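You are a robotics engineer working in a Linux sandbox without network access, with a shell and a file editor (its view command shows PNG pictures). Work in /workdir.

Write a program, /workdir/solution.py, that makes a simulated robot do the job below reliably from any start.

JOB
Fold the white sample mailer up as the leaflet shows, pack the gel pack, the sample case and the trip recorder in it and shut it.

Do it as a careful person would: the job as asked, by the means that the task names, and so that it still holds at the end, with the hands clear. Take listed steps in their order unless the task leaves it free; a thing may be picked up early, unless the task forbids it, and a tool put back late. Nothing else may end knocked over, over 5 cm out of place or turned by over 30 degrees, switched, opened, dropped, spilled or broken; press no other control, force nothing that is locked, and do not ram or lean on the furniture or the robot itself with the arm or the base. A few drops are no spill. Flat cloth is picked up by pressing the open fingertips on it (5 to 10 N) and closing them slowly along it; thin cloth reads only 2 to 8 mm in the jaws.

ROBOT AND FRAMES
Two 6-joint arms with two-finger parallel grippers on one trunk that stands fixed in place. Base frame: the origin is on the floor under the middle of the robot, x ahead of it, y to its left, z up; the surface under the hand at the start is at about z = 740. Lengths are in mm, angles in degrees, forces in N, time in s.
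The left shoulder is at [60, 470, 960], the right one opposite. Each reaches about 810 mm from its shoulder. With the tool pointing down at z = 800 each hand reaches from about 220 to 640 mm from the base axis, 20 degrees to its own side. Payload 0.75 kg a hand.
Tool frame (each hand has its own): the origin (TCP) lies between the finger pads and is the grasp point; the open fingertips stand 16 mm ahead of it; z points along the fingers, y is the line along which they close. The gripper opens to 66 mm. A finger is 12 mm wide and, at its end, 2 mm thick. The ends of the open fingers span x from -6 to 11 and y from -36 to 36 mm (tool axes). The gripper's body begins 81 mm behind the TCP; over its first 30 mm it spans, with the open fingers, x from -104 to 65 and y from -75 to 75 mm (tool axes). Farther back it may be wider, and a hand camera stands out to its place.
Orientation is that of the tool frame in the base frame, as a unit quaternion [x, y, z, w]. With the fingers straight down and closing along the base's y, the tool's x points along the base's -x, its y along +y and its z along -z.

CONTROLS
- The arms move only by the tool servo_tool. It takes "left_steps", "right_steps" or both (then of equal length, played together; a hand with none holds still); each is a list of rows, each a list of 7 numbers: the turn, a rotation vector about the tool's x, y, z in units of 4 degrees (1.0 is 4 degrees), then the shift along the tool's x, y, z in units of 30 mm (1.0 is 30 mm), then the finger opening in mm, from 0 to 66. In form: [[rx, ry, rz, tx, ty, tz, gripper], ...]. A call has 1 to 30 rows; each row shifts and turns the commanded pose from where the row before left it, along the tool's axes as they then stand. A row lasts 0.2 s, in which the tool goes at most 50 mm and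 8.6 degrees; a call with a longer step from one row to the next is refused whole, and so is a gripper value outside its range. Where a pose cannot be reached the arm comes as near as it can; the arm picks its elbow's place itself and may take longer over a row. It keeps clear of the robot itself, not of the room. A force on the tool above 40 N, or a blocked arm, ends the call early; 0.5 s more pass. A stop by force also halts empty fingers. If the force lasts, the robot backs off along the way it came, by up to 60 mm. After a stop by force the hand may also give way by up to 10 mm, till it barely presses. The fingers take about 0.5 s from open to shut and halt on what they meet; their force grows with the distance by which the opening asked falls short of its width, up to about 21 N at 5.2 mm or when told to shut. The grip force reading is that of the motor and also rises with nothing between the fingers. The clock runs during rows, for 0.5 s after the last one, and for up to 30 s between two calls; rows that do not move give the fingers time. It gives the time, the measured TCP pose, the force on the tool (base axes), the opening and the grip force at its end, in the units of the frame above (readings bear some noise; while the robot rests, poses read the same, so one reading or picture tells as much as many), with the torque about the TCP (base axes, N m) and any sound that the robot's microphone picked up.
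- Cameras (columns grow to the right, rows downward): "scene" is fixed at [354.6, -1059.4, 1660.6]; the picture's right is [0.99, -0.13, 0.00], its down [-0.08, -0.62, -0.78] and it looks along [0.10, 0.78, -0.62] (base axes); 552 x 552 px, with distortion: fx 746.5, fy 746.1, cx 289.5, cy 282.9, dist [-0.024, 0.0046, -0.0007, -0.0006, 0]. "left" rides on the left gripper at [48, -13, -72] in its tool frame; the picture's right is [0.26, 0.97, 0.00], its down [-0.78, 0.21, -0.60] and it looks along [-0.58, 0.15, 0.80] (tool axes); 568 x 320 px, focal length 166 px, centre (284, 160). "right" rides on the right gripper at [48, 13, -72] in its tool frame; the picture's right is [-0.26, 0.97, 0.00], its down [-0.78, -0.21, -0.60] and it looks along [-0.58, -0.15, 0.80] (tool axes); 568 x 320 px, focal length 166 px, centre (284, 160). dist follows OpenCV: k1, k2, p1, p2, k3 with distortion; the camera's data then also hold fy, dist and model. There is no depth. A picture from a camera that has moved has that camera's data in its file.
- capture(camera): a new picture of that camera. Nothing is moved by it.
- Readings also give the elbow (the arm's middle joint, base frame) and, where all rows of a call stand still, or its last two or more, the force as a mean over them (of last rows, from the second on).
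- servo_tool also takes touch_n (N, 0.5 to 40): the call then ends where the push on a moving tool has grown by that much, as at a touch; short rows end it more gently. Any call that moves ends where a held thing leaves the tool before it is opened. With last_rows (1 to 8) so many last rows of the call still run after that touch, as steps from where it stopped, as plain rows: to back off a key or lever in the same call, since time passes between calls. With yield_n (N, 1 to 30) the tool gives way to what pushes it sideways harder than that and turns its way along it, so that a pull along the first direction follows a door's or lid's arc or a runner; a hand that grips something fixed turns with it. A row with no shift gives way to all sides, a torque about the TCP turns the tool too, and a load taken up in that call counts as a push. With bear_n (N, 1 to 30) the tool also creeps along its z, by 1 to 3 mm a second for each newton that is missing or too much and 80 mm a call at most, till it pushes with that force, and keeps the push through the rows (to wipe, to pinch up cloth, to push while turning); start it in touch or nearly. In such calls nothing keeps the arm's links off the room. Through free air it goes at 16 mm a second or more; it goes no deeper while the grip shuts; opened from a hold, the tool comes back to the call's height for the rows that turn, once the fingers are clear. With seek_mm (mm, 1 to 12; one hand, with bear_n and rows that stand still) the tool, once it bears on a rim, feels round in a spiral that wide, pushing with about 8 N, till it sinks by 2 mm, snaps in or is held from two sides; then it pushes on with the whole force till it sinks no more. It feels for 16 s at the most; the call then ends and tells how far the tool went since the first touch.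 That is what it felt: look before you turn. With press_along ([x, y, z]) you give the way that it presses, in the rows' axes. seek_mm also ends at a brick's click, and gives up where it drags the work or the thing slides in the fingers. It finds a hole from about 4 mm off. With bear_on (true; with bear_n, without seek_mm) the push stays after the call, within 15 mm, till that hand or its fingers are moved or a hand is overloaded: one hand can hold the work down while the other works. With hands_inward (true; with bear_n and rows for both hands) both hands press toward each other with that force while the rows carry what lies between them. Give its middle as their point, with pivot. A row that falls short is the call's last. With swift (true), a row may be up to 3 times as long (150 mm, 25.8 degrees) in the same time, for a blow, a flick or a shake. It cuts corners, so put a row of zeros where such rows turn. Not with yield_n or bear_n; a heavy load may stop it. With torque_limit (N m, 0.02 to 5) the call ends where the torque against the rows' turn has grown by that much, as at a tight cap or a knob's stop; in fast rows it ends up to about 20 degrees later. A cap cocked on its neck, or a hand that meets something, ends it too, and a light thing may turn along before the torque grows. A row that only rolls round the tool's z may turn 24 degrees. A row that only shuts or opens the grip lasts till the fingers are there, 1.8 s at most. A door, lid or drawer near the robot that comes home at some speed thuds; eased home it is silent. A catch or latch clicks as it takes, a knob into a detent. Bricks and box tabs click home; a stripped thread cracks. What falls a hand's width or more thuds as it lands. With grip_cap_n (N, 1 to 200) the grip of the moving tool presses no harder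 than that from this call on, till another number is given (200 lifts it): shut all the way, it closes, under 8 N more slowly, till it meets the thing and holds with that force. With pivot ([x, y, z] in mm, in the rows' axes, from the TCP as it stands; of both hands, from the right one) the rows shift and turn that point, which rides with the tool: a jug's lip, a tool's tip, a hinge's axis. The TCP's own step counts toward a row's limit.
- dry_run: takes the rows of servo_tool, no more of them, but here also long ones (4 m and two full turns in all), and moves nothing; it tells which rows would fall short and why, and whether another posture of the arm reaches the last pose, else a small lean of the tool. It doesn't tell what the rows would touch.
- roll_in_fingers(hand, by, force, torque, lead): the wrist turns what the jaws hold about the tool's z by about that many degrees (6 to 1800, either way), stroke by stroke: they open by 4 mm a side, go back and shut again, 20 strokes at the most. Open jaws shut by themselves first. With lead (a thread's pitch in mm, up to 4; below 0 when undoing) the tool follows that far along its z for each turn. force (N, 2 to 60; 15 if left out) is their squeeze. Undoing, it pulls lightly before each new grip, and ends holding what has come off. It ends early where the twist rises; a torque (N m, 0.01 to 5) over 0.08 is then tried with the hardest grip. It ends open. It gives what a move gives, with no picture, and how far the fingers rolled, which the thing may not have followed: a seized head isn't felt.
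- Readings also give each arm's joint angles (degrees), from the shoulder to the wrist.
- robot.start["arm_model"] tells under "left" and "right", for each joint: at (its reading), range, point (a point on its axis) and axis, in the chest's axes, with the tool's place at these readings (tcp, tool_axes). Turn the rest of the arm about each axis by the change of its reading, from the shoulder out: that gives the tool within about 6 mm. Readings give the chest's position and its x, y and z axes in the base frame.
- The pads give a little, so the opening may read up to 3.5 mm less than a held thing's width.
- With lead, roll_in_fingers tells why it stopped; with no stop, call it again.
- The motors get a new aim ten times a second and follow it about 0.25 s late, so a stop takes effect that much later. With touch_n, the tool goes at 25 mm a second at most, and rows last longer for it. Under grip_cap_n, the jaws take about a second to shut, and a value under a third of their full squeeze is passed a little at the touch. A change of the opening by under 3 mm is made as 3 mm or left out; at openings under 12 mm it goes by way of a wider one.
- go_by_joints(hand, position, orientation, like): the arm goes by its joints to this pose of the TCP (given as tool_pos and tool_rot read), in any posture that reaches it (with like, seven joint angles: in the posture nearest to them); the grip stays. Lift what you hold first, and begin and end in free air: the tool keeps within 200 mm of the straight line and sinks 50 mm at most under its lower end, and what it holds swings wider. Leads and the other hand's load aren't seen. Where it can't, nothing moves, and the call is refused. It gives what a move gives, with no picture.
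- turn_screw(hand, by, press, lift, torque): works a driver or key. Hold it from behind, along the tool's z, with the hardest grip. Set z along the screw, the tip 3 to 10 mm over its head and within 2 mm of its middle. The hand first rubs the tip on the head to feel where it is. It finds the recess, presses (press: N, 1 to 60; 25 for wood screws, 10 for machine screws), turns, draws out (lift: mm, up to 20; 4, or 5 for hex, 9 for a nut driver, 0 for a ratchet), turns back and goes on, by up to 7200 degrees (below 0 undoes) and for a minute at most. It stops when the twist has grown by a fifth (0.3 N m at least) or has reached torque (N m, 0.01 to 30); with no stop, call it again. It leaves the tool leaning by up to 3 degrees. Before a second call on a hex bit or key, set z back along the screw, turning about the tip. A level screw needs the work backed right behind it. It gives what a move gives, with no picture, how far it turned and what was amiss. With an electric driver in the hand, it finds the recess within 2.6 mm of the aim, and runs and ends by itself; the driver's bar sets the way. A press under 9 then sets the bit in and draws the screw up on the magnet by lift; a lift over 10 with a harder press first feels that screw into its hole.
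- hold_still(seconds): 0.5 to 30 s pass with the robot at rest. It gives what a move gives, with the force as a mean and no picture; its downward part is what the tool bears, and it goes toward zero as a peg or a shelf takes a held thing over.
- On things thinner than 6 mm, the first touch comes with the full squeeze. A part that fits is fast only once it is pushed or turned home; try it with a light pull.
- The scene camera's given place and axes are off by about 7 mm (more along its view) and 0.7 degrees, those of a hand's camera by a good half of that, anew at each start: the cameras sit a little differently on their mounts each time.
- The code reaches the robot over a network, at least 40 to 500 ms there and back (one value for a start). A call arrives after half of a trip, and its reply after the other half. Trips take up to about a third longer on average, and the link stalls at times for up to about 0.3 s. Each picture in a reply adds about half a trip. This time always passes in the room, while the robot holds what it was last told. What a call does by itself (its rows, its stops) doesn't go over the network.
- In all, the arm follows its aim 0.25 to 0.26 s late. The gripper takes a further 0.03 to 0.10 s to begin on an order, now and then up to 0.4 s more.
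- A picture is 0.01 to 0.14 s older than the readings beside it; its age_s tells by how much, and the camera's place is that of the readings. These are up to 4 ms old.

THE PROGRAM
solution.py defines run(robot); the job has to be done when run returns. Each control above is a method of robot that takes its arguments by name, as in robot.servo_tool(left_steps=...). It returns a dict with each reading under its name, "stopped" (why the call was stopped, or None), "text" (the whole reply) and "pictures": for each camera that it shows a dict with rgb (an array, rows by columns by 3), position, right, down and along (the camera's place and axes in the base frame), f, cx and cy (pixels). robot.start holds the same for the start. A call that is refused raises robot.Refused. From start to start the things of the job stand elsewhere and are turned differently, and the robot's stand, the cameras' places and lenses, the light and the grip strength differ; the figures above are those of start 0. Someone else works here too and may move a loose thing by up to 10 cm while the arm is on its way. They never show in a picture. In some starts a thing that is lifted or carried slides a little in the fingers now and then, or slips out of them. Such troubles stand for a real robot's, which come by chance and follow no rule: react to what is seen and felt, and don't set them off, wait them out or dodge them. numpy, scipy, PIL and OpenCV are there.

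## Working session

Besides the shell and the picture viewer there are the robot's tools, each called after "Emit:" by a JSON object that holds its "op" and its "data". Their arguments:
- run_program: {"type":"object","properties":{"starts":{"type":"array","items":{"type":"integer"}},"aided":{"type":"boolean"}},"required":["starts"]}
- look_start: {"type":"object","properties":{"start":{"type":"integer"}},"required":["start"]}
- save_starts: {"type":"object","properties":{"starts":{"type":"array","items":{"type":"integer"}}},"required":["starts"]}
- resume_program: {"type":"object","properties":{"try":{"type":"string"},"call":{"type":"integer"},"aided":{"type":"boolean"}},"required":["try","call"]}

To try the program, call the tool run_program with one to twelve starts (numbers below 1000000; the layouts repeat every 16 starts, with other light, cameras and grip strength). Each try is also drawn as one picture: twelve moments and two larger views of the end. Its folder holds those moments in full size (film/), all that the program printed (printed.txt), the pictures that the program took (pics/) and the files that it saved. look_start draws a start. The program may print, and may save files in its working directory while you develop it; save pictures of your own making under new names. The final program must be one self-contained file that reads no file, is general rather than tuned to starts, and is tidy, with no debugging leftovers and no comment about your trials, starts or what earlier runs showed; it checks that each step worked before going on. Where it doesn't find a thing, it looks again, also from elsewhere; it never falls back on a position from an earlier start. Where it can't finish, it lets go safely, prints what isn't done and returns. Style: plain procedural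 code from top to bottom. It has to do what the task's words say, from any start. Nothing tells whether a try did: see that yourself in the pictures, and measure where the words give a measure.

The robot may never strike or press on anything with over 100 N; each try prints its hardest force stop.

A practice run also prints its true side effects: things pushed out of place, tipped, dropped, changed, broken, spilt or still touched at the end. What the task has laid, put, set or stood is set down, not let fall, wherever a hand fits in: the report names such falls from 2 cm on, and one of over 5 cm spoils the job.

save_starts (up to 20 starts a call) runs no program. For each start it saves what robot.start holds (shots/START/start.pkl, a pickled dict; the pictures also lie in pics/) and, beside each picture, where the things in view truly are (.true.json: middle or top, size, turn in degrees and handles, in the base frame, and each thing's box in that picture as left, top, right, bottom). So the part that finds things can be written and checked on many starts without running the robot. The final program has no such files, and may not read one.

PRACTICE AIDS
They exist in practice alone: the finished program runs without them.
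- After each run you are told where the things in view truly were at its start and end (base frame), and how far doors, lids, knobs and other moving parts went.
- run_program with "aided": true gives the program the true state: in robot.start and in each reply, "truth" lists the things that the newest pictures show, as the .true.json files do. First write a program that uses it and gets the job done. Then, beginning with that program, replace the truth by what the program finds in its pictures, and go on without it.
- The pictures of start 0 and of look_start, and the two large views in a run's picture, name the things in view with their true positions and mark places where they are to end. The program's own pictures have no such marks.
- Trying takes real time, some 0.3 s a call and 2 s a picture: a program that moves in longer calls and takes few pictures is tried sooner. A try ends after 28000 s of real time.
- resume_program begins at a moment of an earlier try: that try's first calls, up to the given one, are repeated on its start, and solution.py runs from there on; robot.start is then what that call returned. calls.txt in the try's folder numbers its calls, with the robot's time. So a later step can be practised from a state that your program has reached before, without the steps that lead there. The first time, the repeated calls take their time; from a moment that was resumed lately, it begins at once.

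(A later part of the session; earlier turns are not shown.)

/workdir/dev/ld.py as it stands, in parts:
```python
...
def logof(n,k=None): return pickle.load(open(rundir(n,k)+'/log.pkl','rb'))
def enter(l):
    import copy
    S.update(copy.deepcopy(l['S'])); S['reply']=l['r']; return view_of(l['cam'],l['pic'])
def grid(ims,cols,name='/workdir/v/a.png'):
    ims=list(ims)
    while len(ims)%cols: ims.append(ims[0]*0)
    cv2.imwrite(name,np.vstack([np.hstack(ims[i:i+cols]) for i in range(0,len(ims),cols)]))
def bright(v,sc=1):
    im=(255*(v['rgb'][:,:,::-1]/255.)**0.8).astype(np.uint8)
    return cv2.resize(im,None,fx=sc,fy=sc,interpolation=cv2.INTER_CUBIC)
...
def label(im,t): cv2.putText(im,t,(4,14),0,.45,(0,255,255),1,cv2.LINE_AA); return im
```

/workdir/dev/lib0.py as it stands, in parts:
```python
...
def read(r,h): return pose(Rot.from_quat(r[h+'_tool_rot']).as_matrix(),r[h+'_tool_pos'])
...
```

```bash
cd /workdir; cat src/z_dev.py src/e.py; cat dev/ld.py; cat dev/mock.py; nproc; free -g
```

```text
# ---- dev only
import pickle, time, glob, os
np.set_printoptions(precision=1,suppress=True,linewidth=200)
LOG=[]; LAST={}; DBG=[]; TRUE={}; MOCK=False; CHEAT=False
def dbg(*a): DBG.append(' '.join(str(b) for b in a))
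def say(*a): dbg(*a); print(*a)
class Spy:
    def __init__(s,robot,n=0): s.r=robot; s.n=n; s.start=robot.start; s.Refused=robot.Refused; s.tag=''; s.note(robot.start)
    def note(s,r):
        for t in r.get('truth') or []: TRUE[t['name']]=dict(t,n=s.n)
        if r.get('truth'): TRUE['_']=r['truth']
    def __getattr__(s,k):
        f=getattr(s.r,k)
        def g(**kw):
            s.n+=1; r=f(**kw); s.note(r)
            if r.get('stopped'): say(s.n,'STOP',r['stopped'][:90],who())
            if r.get('heard'): say(s.n,'HEARD',repr(r['heard']),who())
            if k=='capture':
                c=kw['camera']
                LOG.append(dict(cam=c,tag=who(),pic=r['pictures'][c],truth=r.get('truth'),angles=tangles(),B=trueB(),r={a:b for a,b in S['reply'].items() if a not in('pictures','truth')},n=s.n,S=state()))
            return r
        return g
def who():
    import inspect
    names=[f.function for f in inspect.stack(0)]
    return '<'.join([n for n in names[:names.index('main') if 'main' in names else None] if n not in('who','g','play','drive','follow','work','braced','take','<lambda>','dsurvey','steps')][:3])
def state():
    import copy
    return copy.deepcopy({k:v for k,v in S.items() if k not in('robot','reply')})
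def savelog(): pickle.dump(LOG,open('log.pkl','wb')); open('dbg.txt','w').write('\n'.join(DBG)+'\n')
def snap(c): return S['robot'].capture(camera=c)['pictures'][c]
def mark(name):
    pickle.dump((S['robot'].n,state(),dict(TRUE)),open('mark_%s.pkl'%name,'wb')); dbg('MARK',name,S['robot'].n,'t=%d'%S['reply']['time_s']); MARKS.append('%s:%d'%(name,S['robot'].n))
MARKS=[]
def restore(robot,path):
    n,st,*t=pickle.load(open(path,'rb')); S.update(things={},clicks=0); S.update(st); TRUE.update(*t); S.update(robot=Spy(robot,n),reply=robot.start)
SHORT={'left side':'sL','right side':'sR','left front ear':'feL','right front ear':'feR','left back ear':'beL','right back ear':'beR','front wall':'front','wall top':'top','inner wall':'inner','back wall':'back','lid':'lid','left lid wing':'wL','right lid wing':'wR','lid flap':'flap'}
LONG={v:k.replace('lid wing','wing').replace('lid flap','flap') for k,v in SHORT.items()}
def tangles(): return {SHORT[n[20:]]:t['now'] for n,t in TRUE.items() if 'now' in t}
def tbox():
    t=TRUE.get('white sample mailer')
    return t and (t['centre'],t['yaw'],t['tilt'])
def trueB():
    T={t['name'][20:]:t for t in TRUE.get('_',[]) if t['name'].startswith('white')}
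    m=TRUE.get('white sample mailer')
    if m is None: return None
    a=np.radians(m['yaw']); B=pose(turn(EZ,m['yaw']),[*m['centre'][:2],740])
    piv={'back wall':(0,56.6),'front wall':(0,-56.6),'left side':(-91.5,0),'right side':(91.5,0)}; A=tangles()
    if abs(A.get('lid',9))+abs(A.get('back',9))<3: piv['lid flap']=(0,202.7); piv['lid']=(0,99.7);piv['left lid wing']=(-87,151.4);piv['right lid wing']=(87,151.4)
    A=[piv[k] for k in piv if k in T]; Bq=[T[k]['pivot'][:2] for k in piv if k in T]
    if len(A)>1:
        A=np.array(A,float);Bq=np.array(Bq,float); a0=A-A.mean(0); b0=Bq-Bq.mean(0)
        num=(a0[:,0]*b0[:,1]-a0[:,1]*b0[:,0]).sum()+8000*np.sin(a); den=(a0*b0).sum()+8000*np.cos(a); a=np.arctan2(num,den)
        B[:3,:3]=turn(EZ,np.degrees(a)); B[:2,3]=Bq.mean(0)-B[:2,:2]@A.mean(0)
    return B
def sh(h,on=(0,0,16),tag='',B=None):
    B=mailer() if B is None else B; r=S['reply']; I=inverse(B)
    on=np.array(on,float); f=lambda v:' '.join('%.1f'%a for a in v); t=tbox(); A=tangles()
    ch={k:v for k,v in A.items() if abs(v-LAST.get(k,0))>0.9}; LAST.update(ch)
    dbg(S['robot'].n,tag,h[0],'w',f(apply(I@aim(h),on)),'| at',f(apply(I,where(h,on))),'| F',' '.join('%d'%a for a in I[:3,:3]@np.array(r[h+'_wrist_force'])),'g%.1f'%r[h+'_grip_force'],'|',t and '%d %d %d t%d'%(*t[0][:2],t[1],t[2]),' '.join('%s=%.1f'%kv for kv in ch.items()))
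def cheat():
    B=trueB(); believe('mailer',[*B[:2,3],heading(B[:3,0])],[1,1,0.5])
    for k,v in tangles().items(): believe(LONG[k],v,2 if abs(v)>2 else .1)
def errors():
    B=trueB()
    if B is None: return 'est %s %s'%(S['x'][AT['mailer']],{k:round(angle_of(n)) for k,n in LONG.items() if abs(angle_of(n))>2})
    d=difference(B,mailer())
    return 'err %.1f %.1f %.1f '%(d[0],d[1],d[5])+' '.join('%s %d/%d'%(k,angle_of(LONG[k]),v) for k,v in tangles().items() if abs(angle_of(LONG[k])-v)>2.5)
_survey=survey; _locate=locate; _spot=spot_thing
def survey(hand,*panels,target=MIDDLE,up=130):
    if CHEAT:
        unsettle(3,1.5); travel({hand:viewing(hand,apply(mailer(),target),180,up)},{hand:66}); take(hand); LOG[-1]['panels']=panels
        if not MOCK: cheat()
    else:
        n=len(LOG)
        try: _survey(hand,*panels,target=target,up=up)
        finally:
            for l in LOG[n:]: l['panels']=panels
            dbg(S['robot'].n,'survey',hand[0],*panels,errors())
def locate(view,far=0,swing=0,panels=()):
    ok=_locate(view,far,swing,panels)
    if not ok or far or 'calibrate' in who(): dbg(S['robot'].n,'locate',view['camera'],far,ok,view['res'],errors())
    return ok
def spot_thing(view,name):
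    P=_spot(view,name); t=TRUE.get(name)
    dbg(S['robot'].n,'spot',view['camera'],name,'q%.2f'%view['res'],None if P is None else (P[:2,3],round(heading(P[:3,0]))),t and (t['centre'],t['yaw']+90,t['tilt']))
    return P
STEPS=[('cal',calibrate),('clear',clear_table),('sides',fold_sides),('ears',fold_ears),('flap',fold_wings_and_flap),('rolled',lambda:roll_front('right')),('open',lambda:raise_back('left')),
       ('gel',lambda:pack('gel pack')),('case',lambda:pack('sample case')),('packed',lambda:pack('trip recorder')),('shut',lambda:shut('left'))]
def steps(after=None,last='shut'):
    names=[n for n,_ in STEPS]
    for n,f in STEPS[names.index(after)+1 if after else 0:names.index(last)+1]:
        f(); mark(n)
def run(robot):
    try: main(robot)
    except Exception as e:
        import traceback; say('EXC',repr(e),[(f.name,f.lineno) for f in traceback.extract_tb(e.__traceback__)][2:])
    finally: savelog(); print(*MARKS)
def main(robot):
    global CHEAT
    CHEAT=True
    begin(Spy(robot)); steps()
for f in ('a_core','b_vision','c_steps','z_dev'): exec(compile(open(f'/workdir/src/{f}.py').read(),f,'exec'))
def fresh(k):
    class R: start=pickle.load(open(f'/workdir/shots/{k%16}/start.pkl','rb'))
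    begin(R); return R.start
def rundir(n,k=None): return sorted(glob.glob('/workdir/runs/%03d_start%s'%(n,'*' if k is None else k)))[0]
def logof(n,k=None): return pickle.load(open(rundir(n,k)+'/log.pkl','rb'))
def enter(l):
    import copy
    S.update(copy.deepcopy(l['S'])); S['reply']=l['r']; return view_of(l['cam'],l['pic'])
def grid(ims,cols,name='/workdir/v/a.png'):
    ims=list(ims)
    while len(ims)%cols: ims.append(ims[0]*0)
    cv2.imwrite(name,np.vstack([np.hstack(ims[i:i+cols]) for i in range(0,len(ims),cols)]))
def bright(v,sc=1):
    im=(255*(v['rgb'][:,:,::-1]/255.)**0.8).astype(np.uint8)
    return cv2.resize(im,None,fx=sc,fy=sc,interpolation=cv2.INTER_CUBIC)
def overlay(v,sc=1,x=None,crop=None):
    x=S['x'] if x is None else x; im=bright(v,sc)
    mis,_=match_edges(v,x,2,~family([])); shown,good,px=v['dbg']; r=np.full(len(px),9.); 
    if good.any(): r[good]=abs(mis(x))
    for u,s,e in zip(px,shown,r):
        if s: cv2.circle(im,tuple(int(a) for a in ((u+.5)*sc-.5)*4),int(2+1*sc),(0,200,0) if e<.8 else (0,0,255),-1,cv2.LINE_AA,2)
    return im
def label(im,t): cv2.putText(im,t,(4,14),0,.45,(0,255,255),1,cv2.LINE_AA); return im
"""kinematic mock: python3 dev/mock.py [start]; prints hand-hand clearance and lowest body point"""
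import sys,pickle,json,copy,os,numpy as np
from scipy.spatial import cKDTree
G={}; exec(open('/workdir/solution.py').read(),G)
k=int(sys.argv[1]) if len(sys.argv)>1 else 1
def box(x,y,z,s=12):
    g=[np.linspace(a,b,int((b-a)/s)+2) for a,b in (x,y,z)]
    return np.stack(np.meshgrid(*g),-1).reshape(-1,3)
def cloud(h,gap):
    sy=-13 if h=='left' else 13
    body=[box((-32,32),(-76,76),(-100,-72)),box((-38,25),(-30,30),(-215,-100)),box((-122,-40),(-24,24),(-138,-104)),box((32,67),(sy-13,sy+13),(-90,-62))]
    f=[]
    for s in(1,-1):
        for z in np.arange(16,-72,-6):
            t=min((16-z)/56,1)
            for x in np.linspace(-1-24*t,9+21*t,4):
                for y in (8*t,2+25*t): f.append((x,s*(gap/2+y),z))
    return np.vstack(body),np.array(f)
class Mock:
    class Refused(Exception): pass
    def __init__(s):
        s.start=pickle.load(open(f'/workdir/shots/{k}/start.pkl','rb'))
        t=json.load(open(f'/workdir/shots/{k}/pics/000_scene.true.json')); s.start['truth']=t['things'] if isinstance(t,dict) else t
        s.r=copy.deepcopy(s.start); s.T={h:G['pose'](G['Rotation'].from_quat(s.r[h+'_tool_rot']).as_matrix(),s.r[h+'_tool_pos']) for h in('left','right')}; s.n=0
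    def put(s,h,T,q=None):
        J=np.array(s.r[h+'_joint angles']); s.T[h]=T
        J[G['JOINTS']],e=G['backward'](h,T,J[G['JOINTS']] if q is None else q)
        s.r[h+'_joint angles']=list(J); s.r[h+'_tool_pos']=list(T[:3,3]); s.r[h+'_tool_rot']=list(G['Rotation'].from_matrix(T[:3,:3]).as_quat())
    def servo_tool(s,**kw):
        n=max(len(kw.get(h+'_steps',[])) for h in s.T); assert n<=30; near=999; low=999; far=0; pitch=99; s.n+=1
        for i in range(n):
            P={}
            for h in s.T:
                rows=kw.get(h+'_steps')
                if rows:
                    r=np.array(rows[i]); assert np.linalg.norm(r[:3])*4<=8.6 and np.linalg.norm(r[3:6])*30<=50 and 0<=r[6]<=66,r
                    s.put(h,s.T[h]@G['twist'](np.r_[r[3:6]*30,r[:3]*4])); s.r[h+'_finger_gap']=r[6]; pitch=min(pitch,s.r[h+'_joint angles'][5])
        if pitch<12: print('   !! call',G['S']['robot'].n,'pitch %d'%pitch)
        s.r['time_s']+=0.2*n+0.5
        return copy.copy(s.r)
    def hold_still(s,seconds): return copy.copy(s.r)
    def capture(s,camera): return {'pictures':{camera:s.start['pictures'][camera]},'truth':s.start['truth']}
os.makedirs('/tmp/mock',exist_ok=True); os.chdir('/tmp/mock')
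_loc=G['locate']; _res=G['restore']
G['locate']=lambda v,far=0,swing=0,panels=(): True
TH={}
for f in __import__('glob').glob(f'/workdir/shots/{k}/pics/000_*.true.json'):
    t=json.load(open(f)); TH.update({a['name']:a for a in (t['things'] if isinstance(t,dict) else t)})
TH.setdefault('trip recorder',dict(centre=[450,-300],yaw=0))
def spot(v,n):
    P=G['S']['things'].get(n); t=TH[n]
    return P if P is not None else G['pose'](G['turn']([0,0,1],t['yaw']+90),[*t['centre'][:2],740])
G['spot_thing']=spot; G['holds']=lambda h,n:True; G['grip_as_seen']=lambda h,n,g:g
_bel=G['believe']
def believe(key,v,s):
    if key=='mailer' and list(v)==[400,0,0]: m=TH['white sample mailer']; v=[*m['centre'][:2],m['yaw']]
    if key in('left side','right side') and v==86:
        for e in(' front ear',' back ear'): _bel(key[:-5]+e,-25,1)
    _bel(key,v,s)
G['believe']=believe
_pt=G['press_tabs_home']
def pt(h): G['S']['clicks']=2; _pt(h)
G['press_tabs_home']=pt; G['find_fingers']=lambda v:0; G['view_of']=lambda c,p:{}
def restore(robot,path):
    _res(robot,path); S=G['S']
    for h in robot.T: robot.put(h,S[h]['command'],S[h]['q']); robot.r[h+'_finger_gap']=S[h]['gap']
    S['reply']=copy.copy(robot.r)
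_tb=G['take_bearings']; G['take_bearings']=lambda h:None
G['restore']=restore; G['sh']=lambda *a,**k:None; G['cheat']=lambda:None; G['MOCK']=True
class Any(dict):
    def get(s,k,d=None): return 90
    def __missing__(s,k): return 90

_drive=G['drive']; SEEN={}
def card():
    out=[]
    for n,T in G['panel_poses'](G['S']['x']).items():
        o=np.array(G['PANELS'][n][3],float); g=np.stack(np.meshgrid(*[np.linspace(a,b,int((b-a)/5)+2) for a,b in zip(o.min(0)+.1,o.max(0)-.1)]),-1).reshape(-1,2)
        g=g[G['inside'](g,o)]; out.append(G['apply'](G['mailer']()@T,np.c_[g,np.full(len(g),1.5)]))
    return cKDTree(np.vstack(out))
def drive(plans,rest=2,lead=1):
    S=G['S']; near=low=999; far=0; plat=999; tree=card(); bc=fc=999; who=sys._getframe(1).f_code.co_name
    for i in range(max(map(len,plans.values()))):
        P={}
        for h in G['HANDS']:
            q,_,gap=plans[h][min(i,len(plans[h])-1)] if h in plans else (S[h]['q'],0,S[h]['gap'])
            b,f=cloud(h,gap); P[h]=G['apply'](G['true_pose'](h,q),np.vstack([b,f])); low=min(low,P[h][:len(b),2].min()-740); far=max(far,(P[h][:,0]-0.45*(P[h][:,2]-740)).max())
            if h in plans:
                d=tree.query(P[h])[0]; bc=min(bc,d[:len(b)].min()); fc=min(fc,d[len(b):].min())
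            plat=min(plat,np.maximum(P[h][:,0]-180,P[h][:,2]-850).min())
        near=min(near,cKDTree(P['left']).query(P['right'])[0].min())
    W=G['who']().replace('drive<','')
    if 'shut' in W and 'survey' not in W: bc=fc=99
    if (near<20 or low<25 or far>615 or plat<12 or bc<10 or (who=='travel' and fc<15)) and SEEN.setdefault(W.split('<')[-1]+str(G['S']['robot'].n//12),[G['S']['robot'].n])[0]==G['S']['robot'].n: print('   !! call',S['robot'].n+1,G['who']().replace('drive<',''),'hands %d low %d leaflet %d platform %d body-card %d fingers-card %d'%(near,low,far,plat,bc,fc))
    ok=_drive(plans,rest,lead); r=S['reply']
    for h in G['HANDS']:
        T=G['forward'](h,S[h]['q'])[0]; r[h+'_tool_pos']=list(T[:3,3]); r[h+'_tool_rot']=list(G['Rotation'].from_matrix(T[:3,:3]).as_quat())
    return ok
G['drive']=drive
m=Mock(); G['run'](m); print('time',round(m.r['time_s']),'calls',m.n)
2
               total        used        free      shared  buff/cache   available
Mem:               3           0           3           0           0           3
Swap:              0           0           0
```

```bash
cd /workdir; cut -c1-190 runs/057_start8/dbg.txt | sed -n 30,140p
```

```text
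56 spot left gel pack q0.75 (array([571.8, 445.1]), 103) ([570.0, 445.0, 751.0], -90.0, 0)
   miss right [-0.4 -1.   4.  -0.1  0.8  0. ]
59 spot right trip recorder q0.74 (array([ 652., -153.]), -23) ([647.0, -151.0, 749.0], -26.0, 0)
61 on thing r w 632.1 -142.9 759.1 | at 631.6 -143.5 758.8 | F -10 -5 4 g22.8 | 425 -4 -177 t0 
62 drawn r w 562.7 -182.6 759.0 | at 564.4 -181.5 758.7 | F 1 0 2 g22.4 | 421 -3 -179 t0 
66 spot right trip recorder q0.70 (array([ 586.8, -189.4]), -23) ([581.0, -189.0, 749.0], -26.0, 0)
68 spot right trip recorder q0.93 (array([ 585.2, -191.7]), -25) ([581.0, -189.0, 749.0], -26.0, 0)
69 down r w -0.0 -0.0 7.0 | at 0.0 -1.8 5.3 | F 2 2 0 g0.1 | 421 -3 -179 t0 
70 picked 30.8 r w -0.0 -0.0 7.0 | at 0.4 -1.2 6.4 | F -2 -6 0 g30.9 | 421 -3 -179 t0 
in hand [-1.4  0.  -2.4  0.   0.8 -0. ] 1.0
77 put r w -32.6 440.0 9.4 | at -31.2 438.9 7.7 | F 4 0 0 g31.4 | 421 -3 -179 t0 
82 spot right trip recorder q0.83 (array([ 480.6, -443.9]), 86) ([476.0, -443.0, 749.0], 90.0, 0)
MARK clear 83 t=185
   miss right [-1.  -3.8  4.   0.7 -0.  -0.4]
   miss right [ 3.5 -1.4  5.1  0.6  0.2 -0.3]
MARK laid 117 t=287
120 hold r w 33.4 0.7 3.9 | at 37.6 -1.2 2.0 | F 9 -5 24 g21.0 | 378 4 -92 t0 
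125 push l w 43.1 -0.9 -1.5 | at 41.8 -2.3 -1.2 | F 8 0 4 g4.0 | 378 5 -92 t0 
126 lift l w 39.1 -0.9 16.3 | at 16.4 11.4 22.7 | F -3 0 -6 g0.1 | 378 6 -92 t0 sL=4.1
129 push l w 40.2 -1.0 -1.0 | at 37.2 0.4 -0.3 | F 1 -5 -1 g2.0 | 377 7 -92 t0 sL=12.5
130 arc40 l w 26.8 0.0 21.1 | at 22.8 2.8 20.2 | F 2 1 -9 g1.6 | 377 7 -92 t0 sL=47.2
131 arc152 l w -29.4 0.0 17.3 | at -29.1 2.6 20.5 | F 16 12 21 g0.0 | 378 6 -92 t0 feL=-24.4 sL=146.5 beL=-24.4
132 more1.5 l w -29.4 0.0 17.3 | at -30.1 2.6 18.3 | F 6 1 14 g0.1 | 378 6 -92 t0 feL=-42.0 sL=150.6 beL=-41.9
133 held l w -29.4 0.0 17.3 | at -30.7 2.8 16.9 | F 2 0 11 g0.2 | 378 6 -92 t0 feL=-55.9 sL=153.7 beL=-55.9
134 off l w -122.5 4.0 84.4 | at -121.6 3.3 81.0 | F 1 2 -1 g0.1 | 378 6 -92 t0 feL=-28.7 sL=90.1 beL=-28.8
140 hold l w -33.4 0.9 3.9 | at -33.8 -1.8 2.5 | F -7 -5 20 g24.4 | 378 6 -92 t0 
   miss right [ 2.9  0.2  3.5  0.2  0.2 -0.3]
145 push r w 42.6 0.6 -1.5 | at 41.7 2.5 -1.4 | F 10 0 1 g3.2 | 378 6 -93 t0 
146 lift r w 38.7 0.6 16.3 | at 15.9 -11.4 23.5 | F 0 0 -6 g0.1 | 378 5 -93 t0 
149 push r w 39.7 0.7 -1.1 | at 43.7 7.3 -0.8 | F 7 0 1 g1.6 | 378 5 -93 t0 
150 arc40 r w 26.8 -0.0 21.1 | at 38.0 8.6 17.8 | F 12 -1 -5 g4.3 | 379 5 -92 t0 sR=23.1
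151 arc152 r w -29.4 -0.0 17.3 | at -29.9 -4.8 11.3 | F 4 -4 5 g0.1 | 379 7 -92 t0 sR=44.8
152 held r w -29.4 -0.0 17.3 | at -30.7 -4.5 11.1 | F 3 -3 3 g0.1 | 379 7 -92 t0 
153 off r w 122.5 4.0 84.4 | at 124.2 5.1 82.0 | F -2 4 -2 g0.1 | 379 7 -92 t0 
158 arc40 r w 26.8 -0.0 21.1 | at 24.7 -1.7 21.9 | F 0 1 -7 g0.2 | 379 7 -92 t0 sR=46.2
159 arc152 r w -29.4 -0.0 17.3 | at -29.1 -3.1 20.4 | F 15 -9 19 g0.0 | 380 7 -92 t0 feR=-20.3 sR=144.9 beR=-20.2
160 more1.4 r w -29.4 -0.0 17.3 | at -29.9 -3.2 19.0 | F 6 -2 16 g0.0 | 380 7 -92 t0 feR=-31.9 sR=148.1 beR=-31.9
161 held r w -29.4 -0.0 17.3 | at -30.5 -3.3 17.5 | F 2 -1 11 g0.1 | 380 7 -92 t0 feR=-46.0 sR=150.9 beR=-46.0
162 off r w 122.5 4.0 84.4 | at 123.0 3.0 83.5 | F -2 3 -2 g0.1 | 380 7 -92 t0 feR=-22.4 sR=88.6 beR=-22.4
MARK sides 165 t=422
168 hold r w 70.6 131.0 4.0 | at 70.1 129.9 2.4 | F 0 0 17 g23.3 | 380 7 -92 t0 
174 gripped 1.9 l w -112.7 -92.0 24.5 | at -113.6 -91.1 22.6 | F 1 1 0 g30.8 | 380 7 -92 t0 
176 ear l w -66.8 -16.7 24.5 | at -66.7 -9.0 24.6 | F 2 2 -1 g31.1 | 378 9 -92 t1 lid=1.7 feL=146.8 back=-2.2 sL=88.0
178 off l w -47.8 -59.4 74.5 | at -49.8 -58.7 70.5 | F -1 0 -2 g0.1 | 378 9 -92 t0 feL=81.2
184 hold r w 70.2 -79.4 3.7 | at 71.7 -81.9 1.8 | F 0 -2 16 g23.1 | 378 6 -90 t0 feR=-19.6 sR=75.6 back=-0.1
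189 gripped 1.9 l w -110.3 86.8 24.0 | at -109.4 87.1 22.9 | F 0 -1 0 g31.3 | 377 6 -90 t0 lid=0.2
191 ear l w -70.7 21.6 25.0 | at -74.1 28.0 23.7 | F 3 5 0 g31.1 | 376 7 -89 t0 beL=146.2
193 off l w -55.5 58.6 75.4 | at -57.8 57.6 68.5 | F 1 1 -2 g0.0 | 376 7 -90 t0 beL=82.1
199 hold l w -70.6 131.1 4.0 | at -72.4 130.1 2.5 | F -3 -3 21 g24.1 | 376 7 -89 t0 beR=-21.1
204 gripped 1.9 r w 111.3 -94.9 20.2 | at 112.9 -95.2 20.4 | F 1 -1 0 g31.0 | 376 7 -89 t0 
206 ear r w 73.3 -16.7 29.9 | at 73.7 -6.7 32.3 | F -5 5 -1 g31.4 | 376 5 -89 t0 feR=147.1 sR=72.8 lid=1.2 back=-1.6
208 off r w 67.4 -59.4 83.1 | at 70.3 -58.8 78.9 | F -4 2 -1 g0.0 | 376 5 -89 t0 feR=79.5
214 hold l w -70.2 -79.3 3.6 | at -72.4 -81.7 2.5 | F -2 -1 19 g23.9 | 376 5 -89 t0 
219 gripped 1.9 r w 111.2 88.9 19.7 | at 110.2 90.0 17.6 | F -5 6 0 g31.4 | 376 4 -90 t0 
221 ear r w 77.5 21.6 29.6 | at 81.8 26.2 25.8 | F 0 1 -3 g30.8 | 374 3 -90 t0 beR=147.1 back=0.0
223 off r w 75.8 58.6 82.2 | at 78.5 58.9 75.6 | F -3 4 -2 g0.2 | 376 3 -90 t0 sR=74.2 beR=82.7
MARK ears 226 t=612
232 grip l w -91.8 10.0 16.5 | at -91.1 9.4 15.3 | F 1 0 0 g30.9 | 376 4 -90 t0 
233 carried l w -88.6 -6.0 16.5 | at -90.5 -4.2 15.4 | F -5 -3 0 g31.0 | 363 3 -90 t0 
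   miss right [ 1.1 -3.7  3.   1.   0.1  0.2]
239 hold r w 26.6 156.0 4.1 | at 26.1 155.6 2.3 | F 3 -4 19 g23.6 | 364 3 -90 t0 lid=0.1
244 push l w 35.2 -0.8 -1.5 | at 33.7 -0.5 -1.0 | F 7 -6 8 g6.4 | 364 3 -89 t0 
245 lift l w 32.0 -0.8 13.0 | at 32.3 -0.8 8.7 | F 12 -2 -7 g7.0 | 364 3 -90 t0 wL=16.8
246 lift l w 30.9 -0.8 18.0 | at -25.7 36.1 25.1 | F -3 -2 -5 g0.2 | 364 3 -90 t0 wL=4.2
249 push l w 30.6 0.5 -0.9 | at 29.5 -1.5 -0.7 | F 1 -8 1 g0.9 | 364 3 -90 t0 wL=11.8
250 arc41 l w 20.6 0.0 16.2 | at 18.1 -0.8 17.3 | F 2 -4 -8 g2.1 | 364 3 -90 t0 wL=48.4
251 arc163 l w -24.6 0.0 9.1 | at -32.6 8.5 5.4 | F 8 14 13 g0.1 | 364 3 -89 t0 wL=172.0
252 held l w -24.6 0.0 9.1 | at -32.8 8.1 5.5 | F 7 11 12 g0.0 | 364 3 -89 t0 
253 off l w -110.5 164.0 78.6 | at -111.5 164.5 72.7 | F 2 4 -2 g0.1 | 364 3 -89 t0 wL=102.0
259 hold l w -26.6 156.0 4.1 | at -26.4 154.3 2.4 | F -9 -10 21 g24.7 | 364 3 -90 t0 
264 push r w 35.5 1.0 -1.3 | at 35.4 4.7 -1.3 | F 15 -4 4 g4.4 | 365 2 -90 t0 
265 lift r w 32.3 1.0 13.2 | at 32.6 4.5 11.3 | F 11 3 -7 g5.6 | 364 2 -90 t0 wR=21.8
268 push r w 30.1 -0.8 -0.8 | at 30.3 1.3 -0.5 | F 5 -1 2 g1.6 | 364 3 -90 t0 wR=11.8
269 arc41 r w 20.6 -0.0 16.2 | at 17.2 0.4 15.0 | F 3 2 -8 g2.2 | 364 4 -90 t0 wR=47.0
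270 arc163 r w -24.6 -0.0 9.1 | at -27.4 -5.2 4.9 | F 9 -13 15 g0.1 | 363 4 -90 t0 wR=172.0
271 held r w -24.6 -0.0 9.1 | at -27.7 -4.8 4.9 | F 8 -11 14 g0.0 | 364 4 -90 t0 
272 off r w 110.5 164.0 78.6 | at 113.6 162.7 71.1 | F 0 0 -2 g0.2 | 364 4 -90 t0 wR=102.2
MARK wings 275 t=744
281 grip l w -91.9 10.0 16.5 | at -90.4 10.5 16.6 | F 0 -1 0 g31.5 | 363 3 -90 t0 
282 carried l w 38.7 -35.5 16.5 | at 37.4 -32.6 16.8 | F -10 -5 0 g31.2 | 417 -38 0 t0 
   miss right [-0.  -3.2  4.6  0.9 -0.3 -0.2]
288 hold r w -9.4 126.6 4.1 | at -10.6 125.2 1.5 | F -4 -7 21 g24.3 | 417 -38 0 t0 
293 push l w 34.3 -1.0 -1.5 | at 33.6 -2.0 -1.2 | F 12 0 2 g5.0 | 418 -37 0 t0 
294 lift l w 31.2 -1.0 12.5 | at -5.6 15.4 21.7 | F -1 0 -6 g0.1 | 416 -37 0 t0 flap=4.3
297 push l w 31.4 -1.1 -0.8 | at 32.6 -3.7 -0.5 | F 6 -5 0 g1.0 | 416 -36 0 t0 flap=8.0
298 arc41 l w 19.7 0.0 15.3 | at 18.2 -2.9 18.0 | F 5 -1 -9 g2.9 | 416 -36 0 t0 flap=49.4
299 arc102 l w -3.7 0.0 24.7 | at -9.5 3.4 24.8 | F 7 6 4 g0.5 | 416 -37 0 t0 flap=114.0
300 held l w -3.7 0.0 24.7 | at -10.7 3.5 24.3 | F 6 3 4 g1.0 | 416 -37 0 t0 flap=116.1
301 off l w 14.0 247.7 63.8 | at 11.4 246.0 61.3 | F 0 -1 -3 g0.0 | 416 -37 0 t0 flap=67.0
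MARK flap 304 t=826
   miss left [-2.7  2.7  2.9 -0.5 -0.  -0.3]
307 hold l w 0.8 28.5 4.0 | at 0.6 28.9 2.4 | F -4 6 20 g21.5 | 415 -37 0 t0 
312 push r w 88.8 0.3 -1.2 | at 90.1 4.0 -1.3 | F 3 5 0 g1.7 | 416 -37 0 t0 
313 lift r w 70.9 0.3 50.8 | at 66.6 1.4 50.9 | F 4 1 -6 g2.3 | 416 -37 0 t0 inner=12.0 top=13.4 front=27.8
316 push r w 86.2 0.6 -0.6 | at 76.2 -6.3 -0.3 | F 1 -1 -1 g0.1 | 415 -37 0 t0 inner=0.5 top=0.3 front=9.4
317 arc41 r w 60.9 -0.0 52.5 | at 58.6 -2.5 50.5 | F 0 0 -9 g1.1 | 415 -37 0 t0 inner=5.9 top=7.2 front=36.4 sL=87.1
318 arc88 r w 4.3 -0.0 80.3 | at 3.1 -1.6 79.9 | F 6 -6 3 g0.5 | 415 -37 0 t0 feR=87.2 front=82.9 feL=88.5 sL=85.1
319 off r w 4.0 -150.3 91.9 | at 3.9 -147.9 90.4 | F 0 0 -3 g0.0 | 415 -37 0 t0 inner=1.4 top=1.4 front=39.5 feL=86.5
MARK front 321 t=869
325 curl r w -0.0 -113.1 54.8 | at -1.5 -112.5 51.3 | F 0 0 -7 g22.9 | 415 -37 0 t0 front=47.9
326 curl r w -0.0 -82.8 74.1 | at -1.9 -83.3 71.2 | F -2 -4 0 g23.2 | 415 -37 0 t0 inner=2.7 top=3.3 front=68.3
327 curl r w -0.0 -54.2 76.3 | at -2.6 -51.2 76.4 | F -4 -8 3 g0.0 | 415 -37 0 t0 feR=91.8 inner=6.7 top=8.5 front=90.7 feL=91.1
328 curl r w -0.0 -48.6 62.7 | at -3.5 -40.7 64.2 | F -2 -4 8 g1.9 | 415 -37 0 t0 feR=97.5 inner=13.3 top=30.2 front=91.9 sR=75.8 feL=110.9
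329 curl r w -0.0 -44.1 45.8 | at -4.8 -39.8 42.9 | F -4 -3 8 g2.4 | 415 -37 0 t0 feR=99.4 top=59.5 sR=82.5 feL=98.8
330 curl r w -0.0 -40.7 29.9 | at -3.4 -41.3 23.0 | F -2 -1 7 g0.9 | 415 -37 0 t0 feR=93.6 inner=11.0 top=95.4 front=90.6 sR=90.3 feL=93.4 sL=90.3
333 hold l w 1.0 118.5 3.9 | at -2.8 119.9 2.6 | F -3 2 19 g21.4 | 415 -37 0 t0 feR=92.3 top=96.6 feL=92.2
334 tuck 34.8 r w -0.0 -40.8 44.2 | at -1.4 -41.3 40.8 | F -6 -8 2 g1.0 | 415 -37 0 t0 feR=89.5 inner=8.2 top=95.3 front=88.1 feL=89.5
335 tuck 28.9 r w -0.0 -45.0 26.5 | at -0.4 -41.2 41.1 | F -5 -4 21 g7.0 | 416 -37 0 t0 front=90.6 feL=90.9
MARK down 335 t=896
336 STOP stopped in row 3 (right hand): the force on the tool passed its limit at 45 N (the reading squeeze_inner_wall<roll_front
336 press 25.9 r w 0.0 -41.9 41.8 | at 0.0 -41.9 41.8 | F 3 4 2 g3.1 | 416 -37 0 t0 
```

```bash
cd /workdir; cat > dev/t7.py <<'E'
exec(open('/workdir/dev/ld.py').read())
L=logof(57)
print([(i,l['n'],l['cam'][0]) for i,l in enumerate(L)])
ims=[]
for i in (27,30,33,40,47,len(L)-1):
    v=enter(L[i]); im=bright(v); 
    m=v['robot']>0.5; im[m]=(im[m]*0.6+np.array([0,0,100])).astype(np.uint8)
    ims.append(label(im,'%d %s'%(L[i]['n'],L[i]['tag'])))
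grid(ims,2)
E
python3 dev/t7.py
```

```text
[(0, 3, 'l'), (1, 5, 'l'), (2, 7, 'l'), (3, 9, 'l'), (4, 12, 'r'), (5, 14, 'r'), (6, 16, 'r'), (7, 18, 'r'), (8, 20, 's'), (9, 23, 'r'), (10, 25, 'r'), (11, 31, 'r'), (12, 38, 'r'), (13, 41, 'l'), (14, 43, 'l'), (15, 49, 'l'), (16, 56, 'l'), (17, 59, 'r'), (18, 66, 'r'), (19, 68, 'r'), (20, 75, 'r'), (21, 82, 'r'), (22, 85, 'l'), (23, 93, 'l'), (24, 101, 'l'), (25, 109, 'l'), (26, 117, 'l'), (27, 122, 'l'), (28, 136, 'l'), (29, 142, 'r'), (30, 155, 'r'), (31, 164, 'r'), (32, 170, 'l'), (33, 180, 'l'), (34, 186, 'l'), (35, 195, 'l'), (36, 201, 'r'), (37, 210, 'r'), (38, 216, 'r'), (39, 225, 'r'), (40, 229, 'l'), (41, 236, 'l'), (42, 241, 'l'), (43, 255, 'l'), (44, 261, 'r'), (45, 274, 'r'), (46, 278, 'l'), (47, 285, 'l'), (48, 290, 'l'), (49, 303, 'l'), (50, 309, 'r'), (51, 321, 'r'), (52, 350, 'r')]
```

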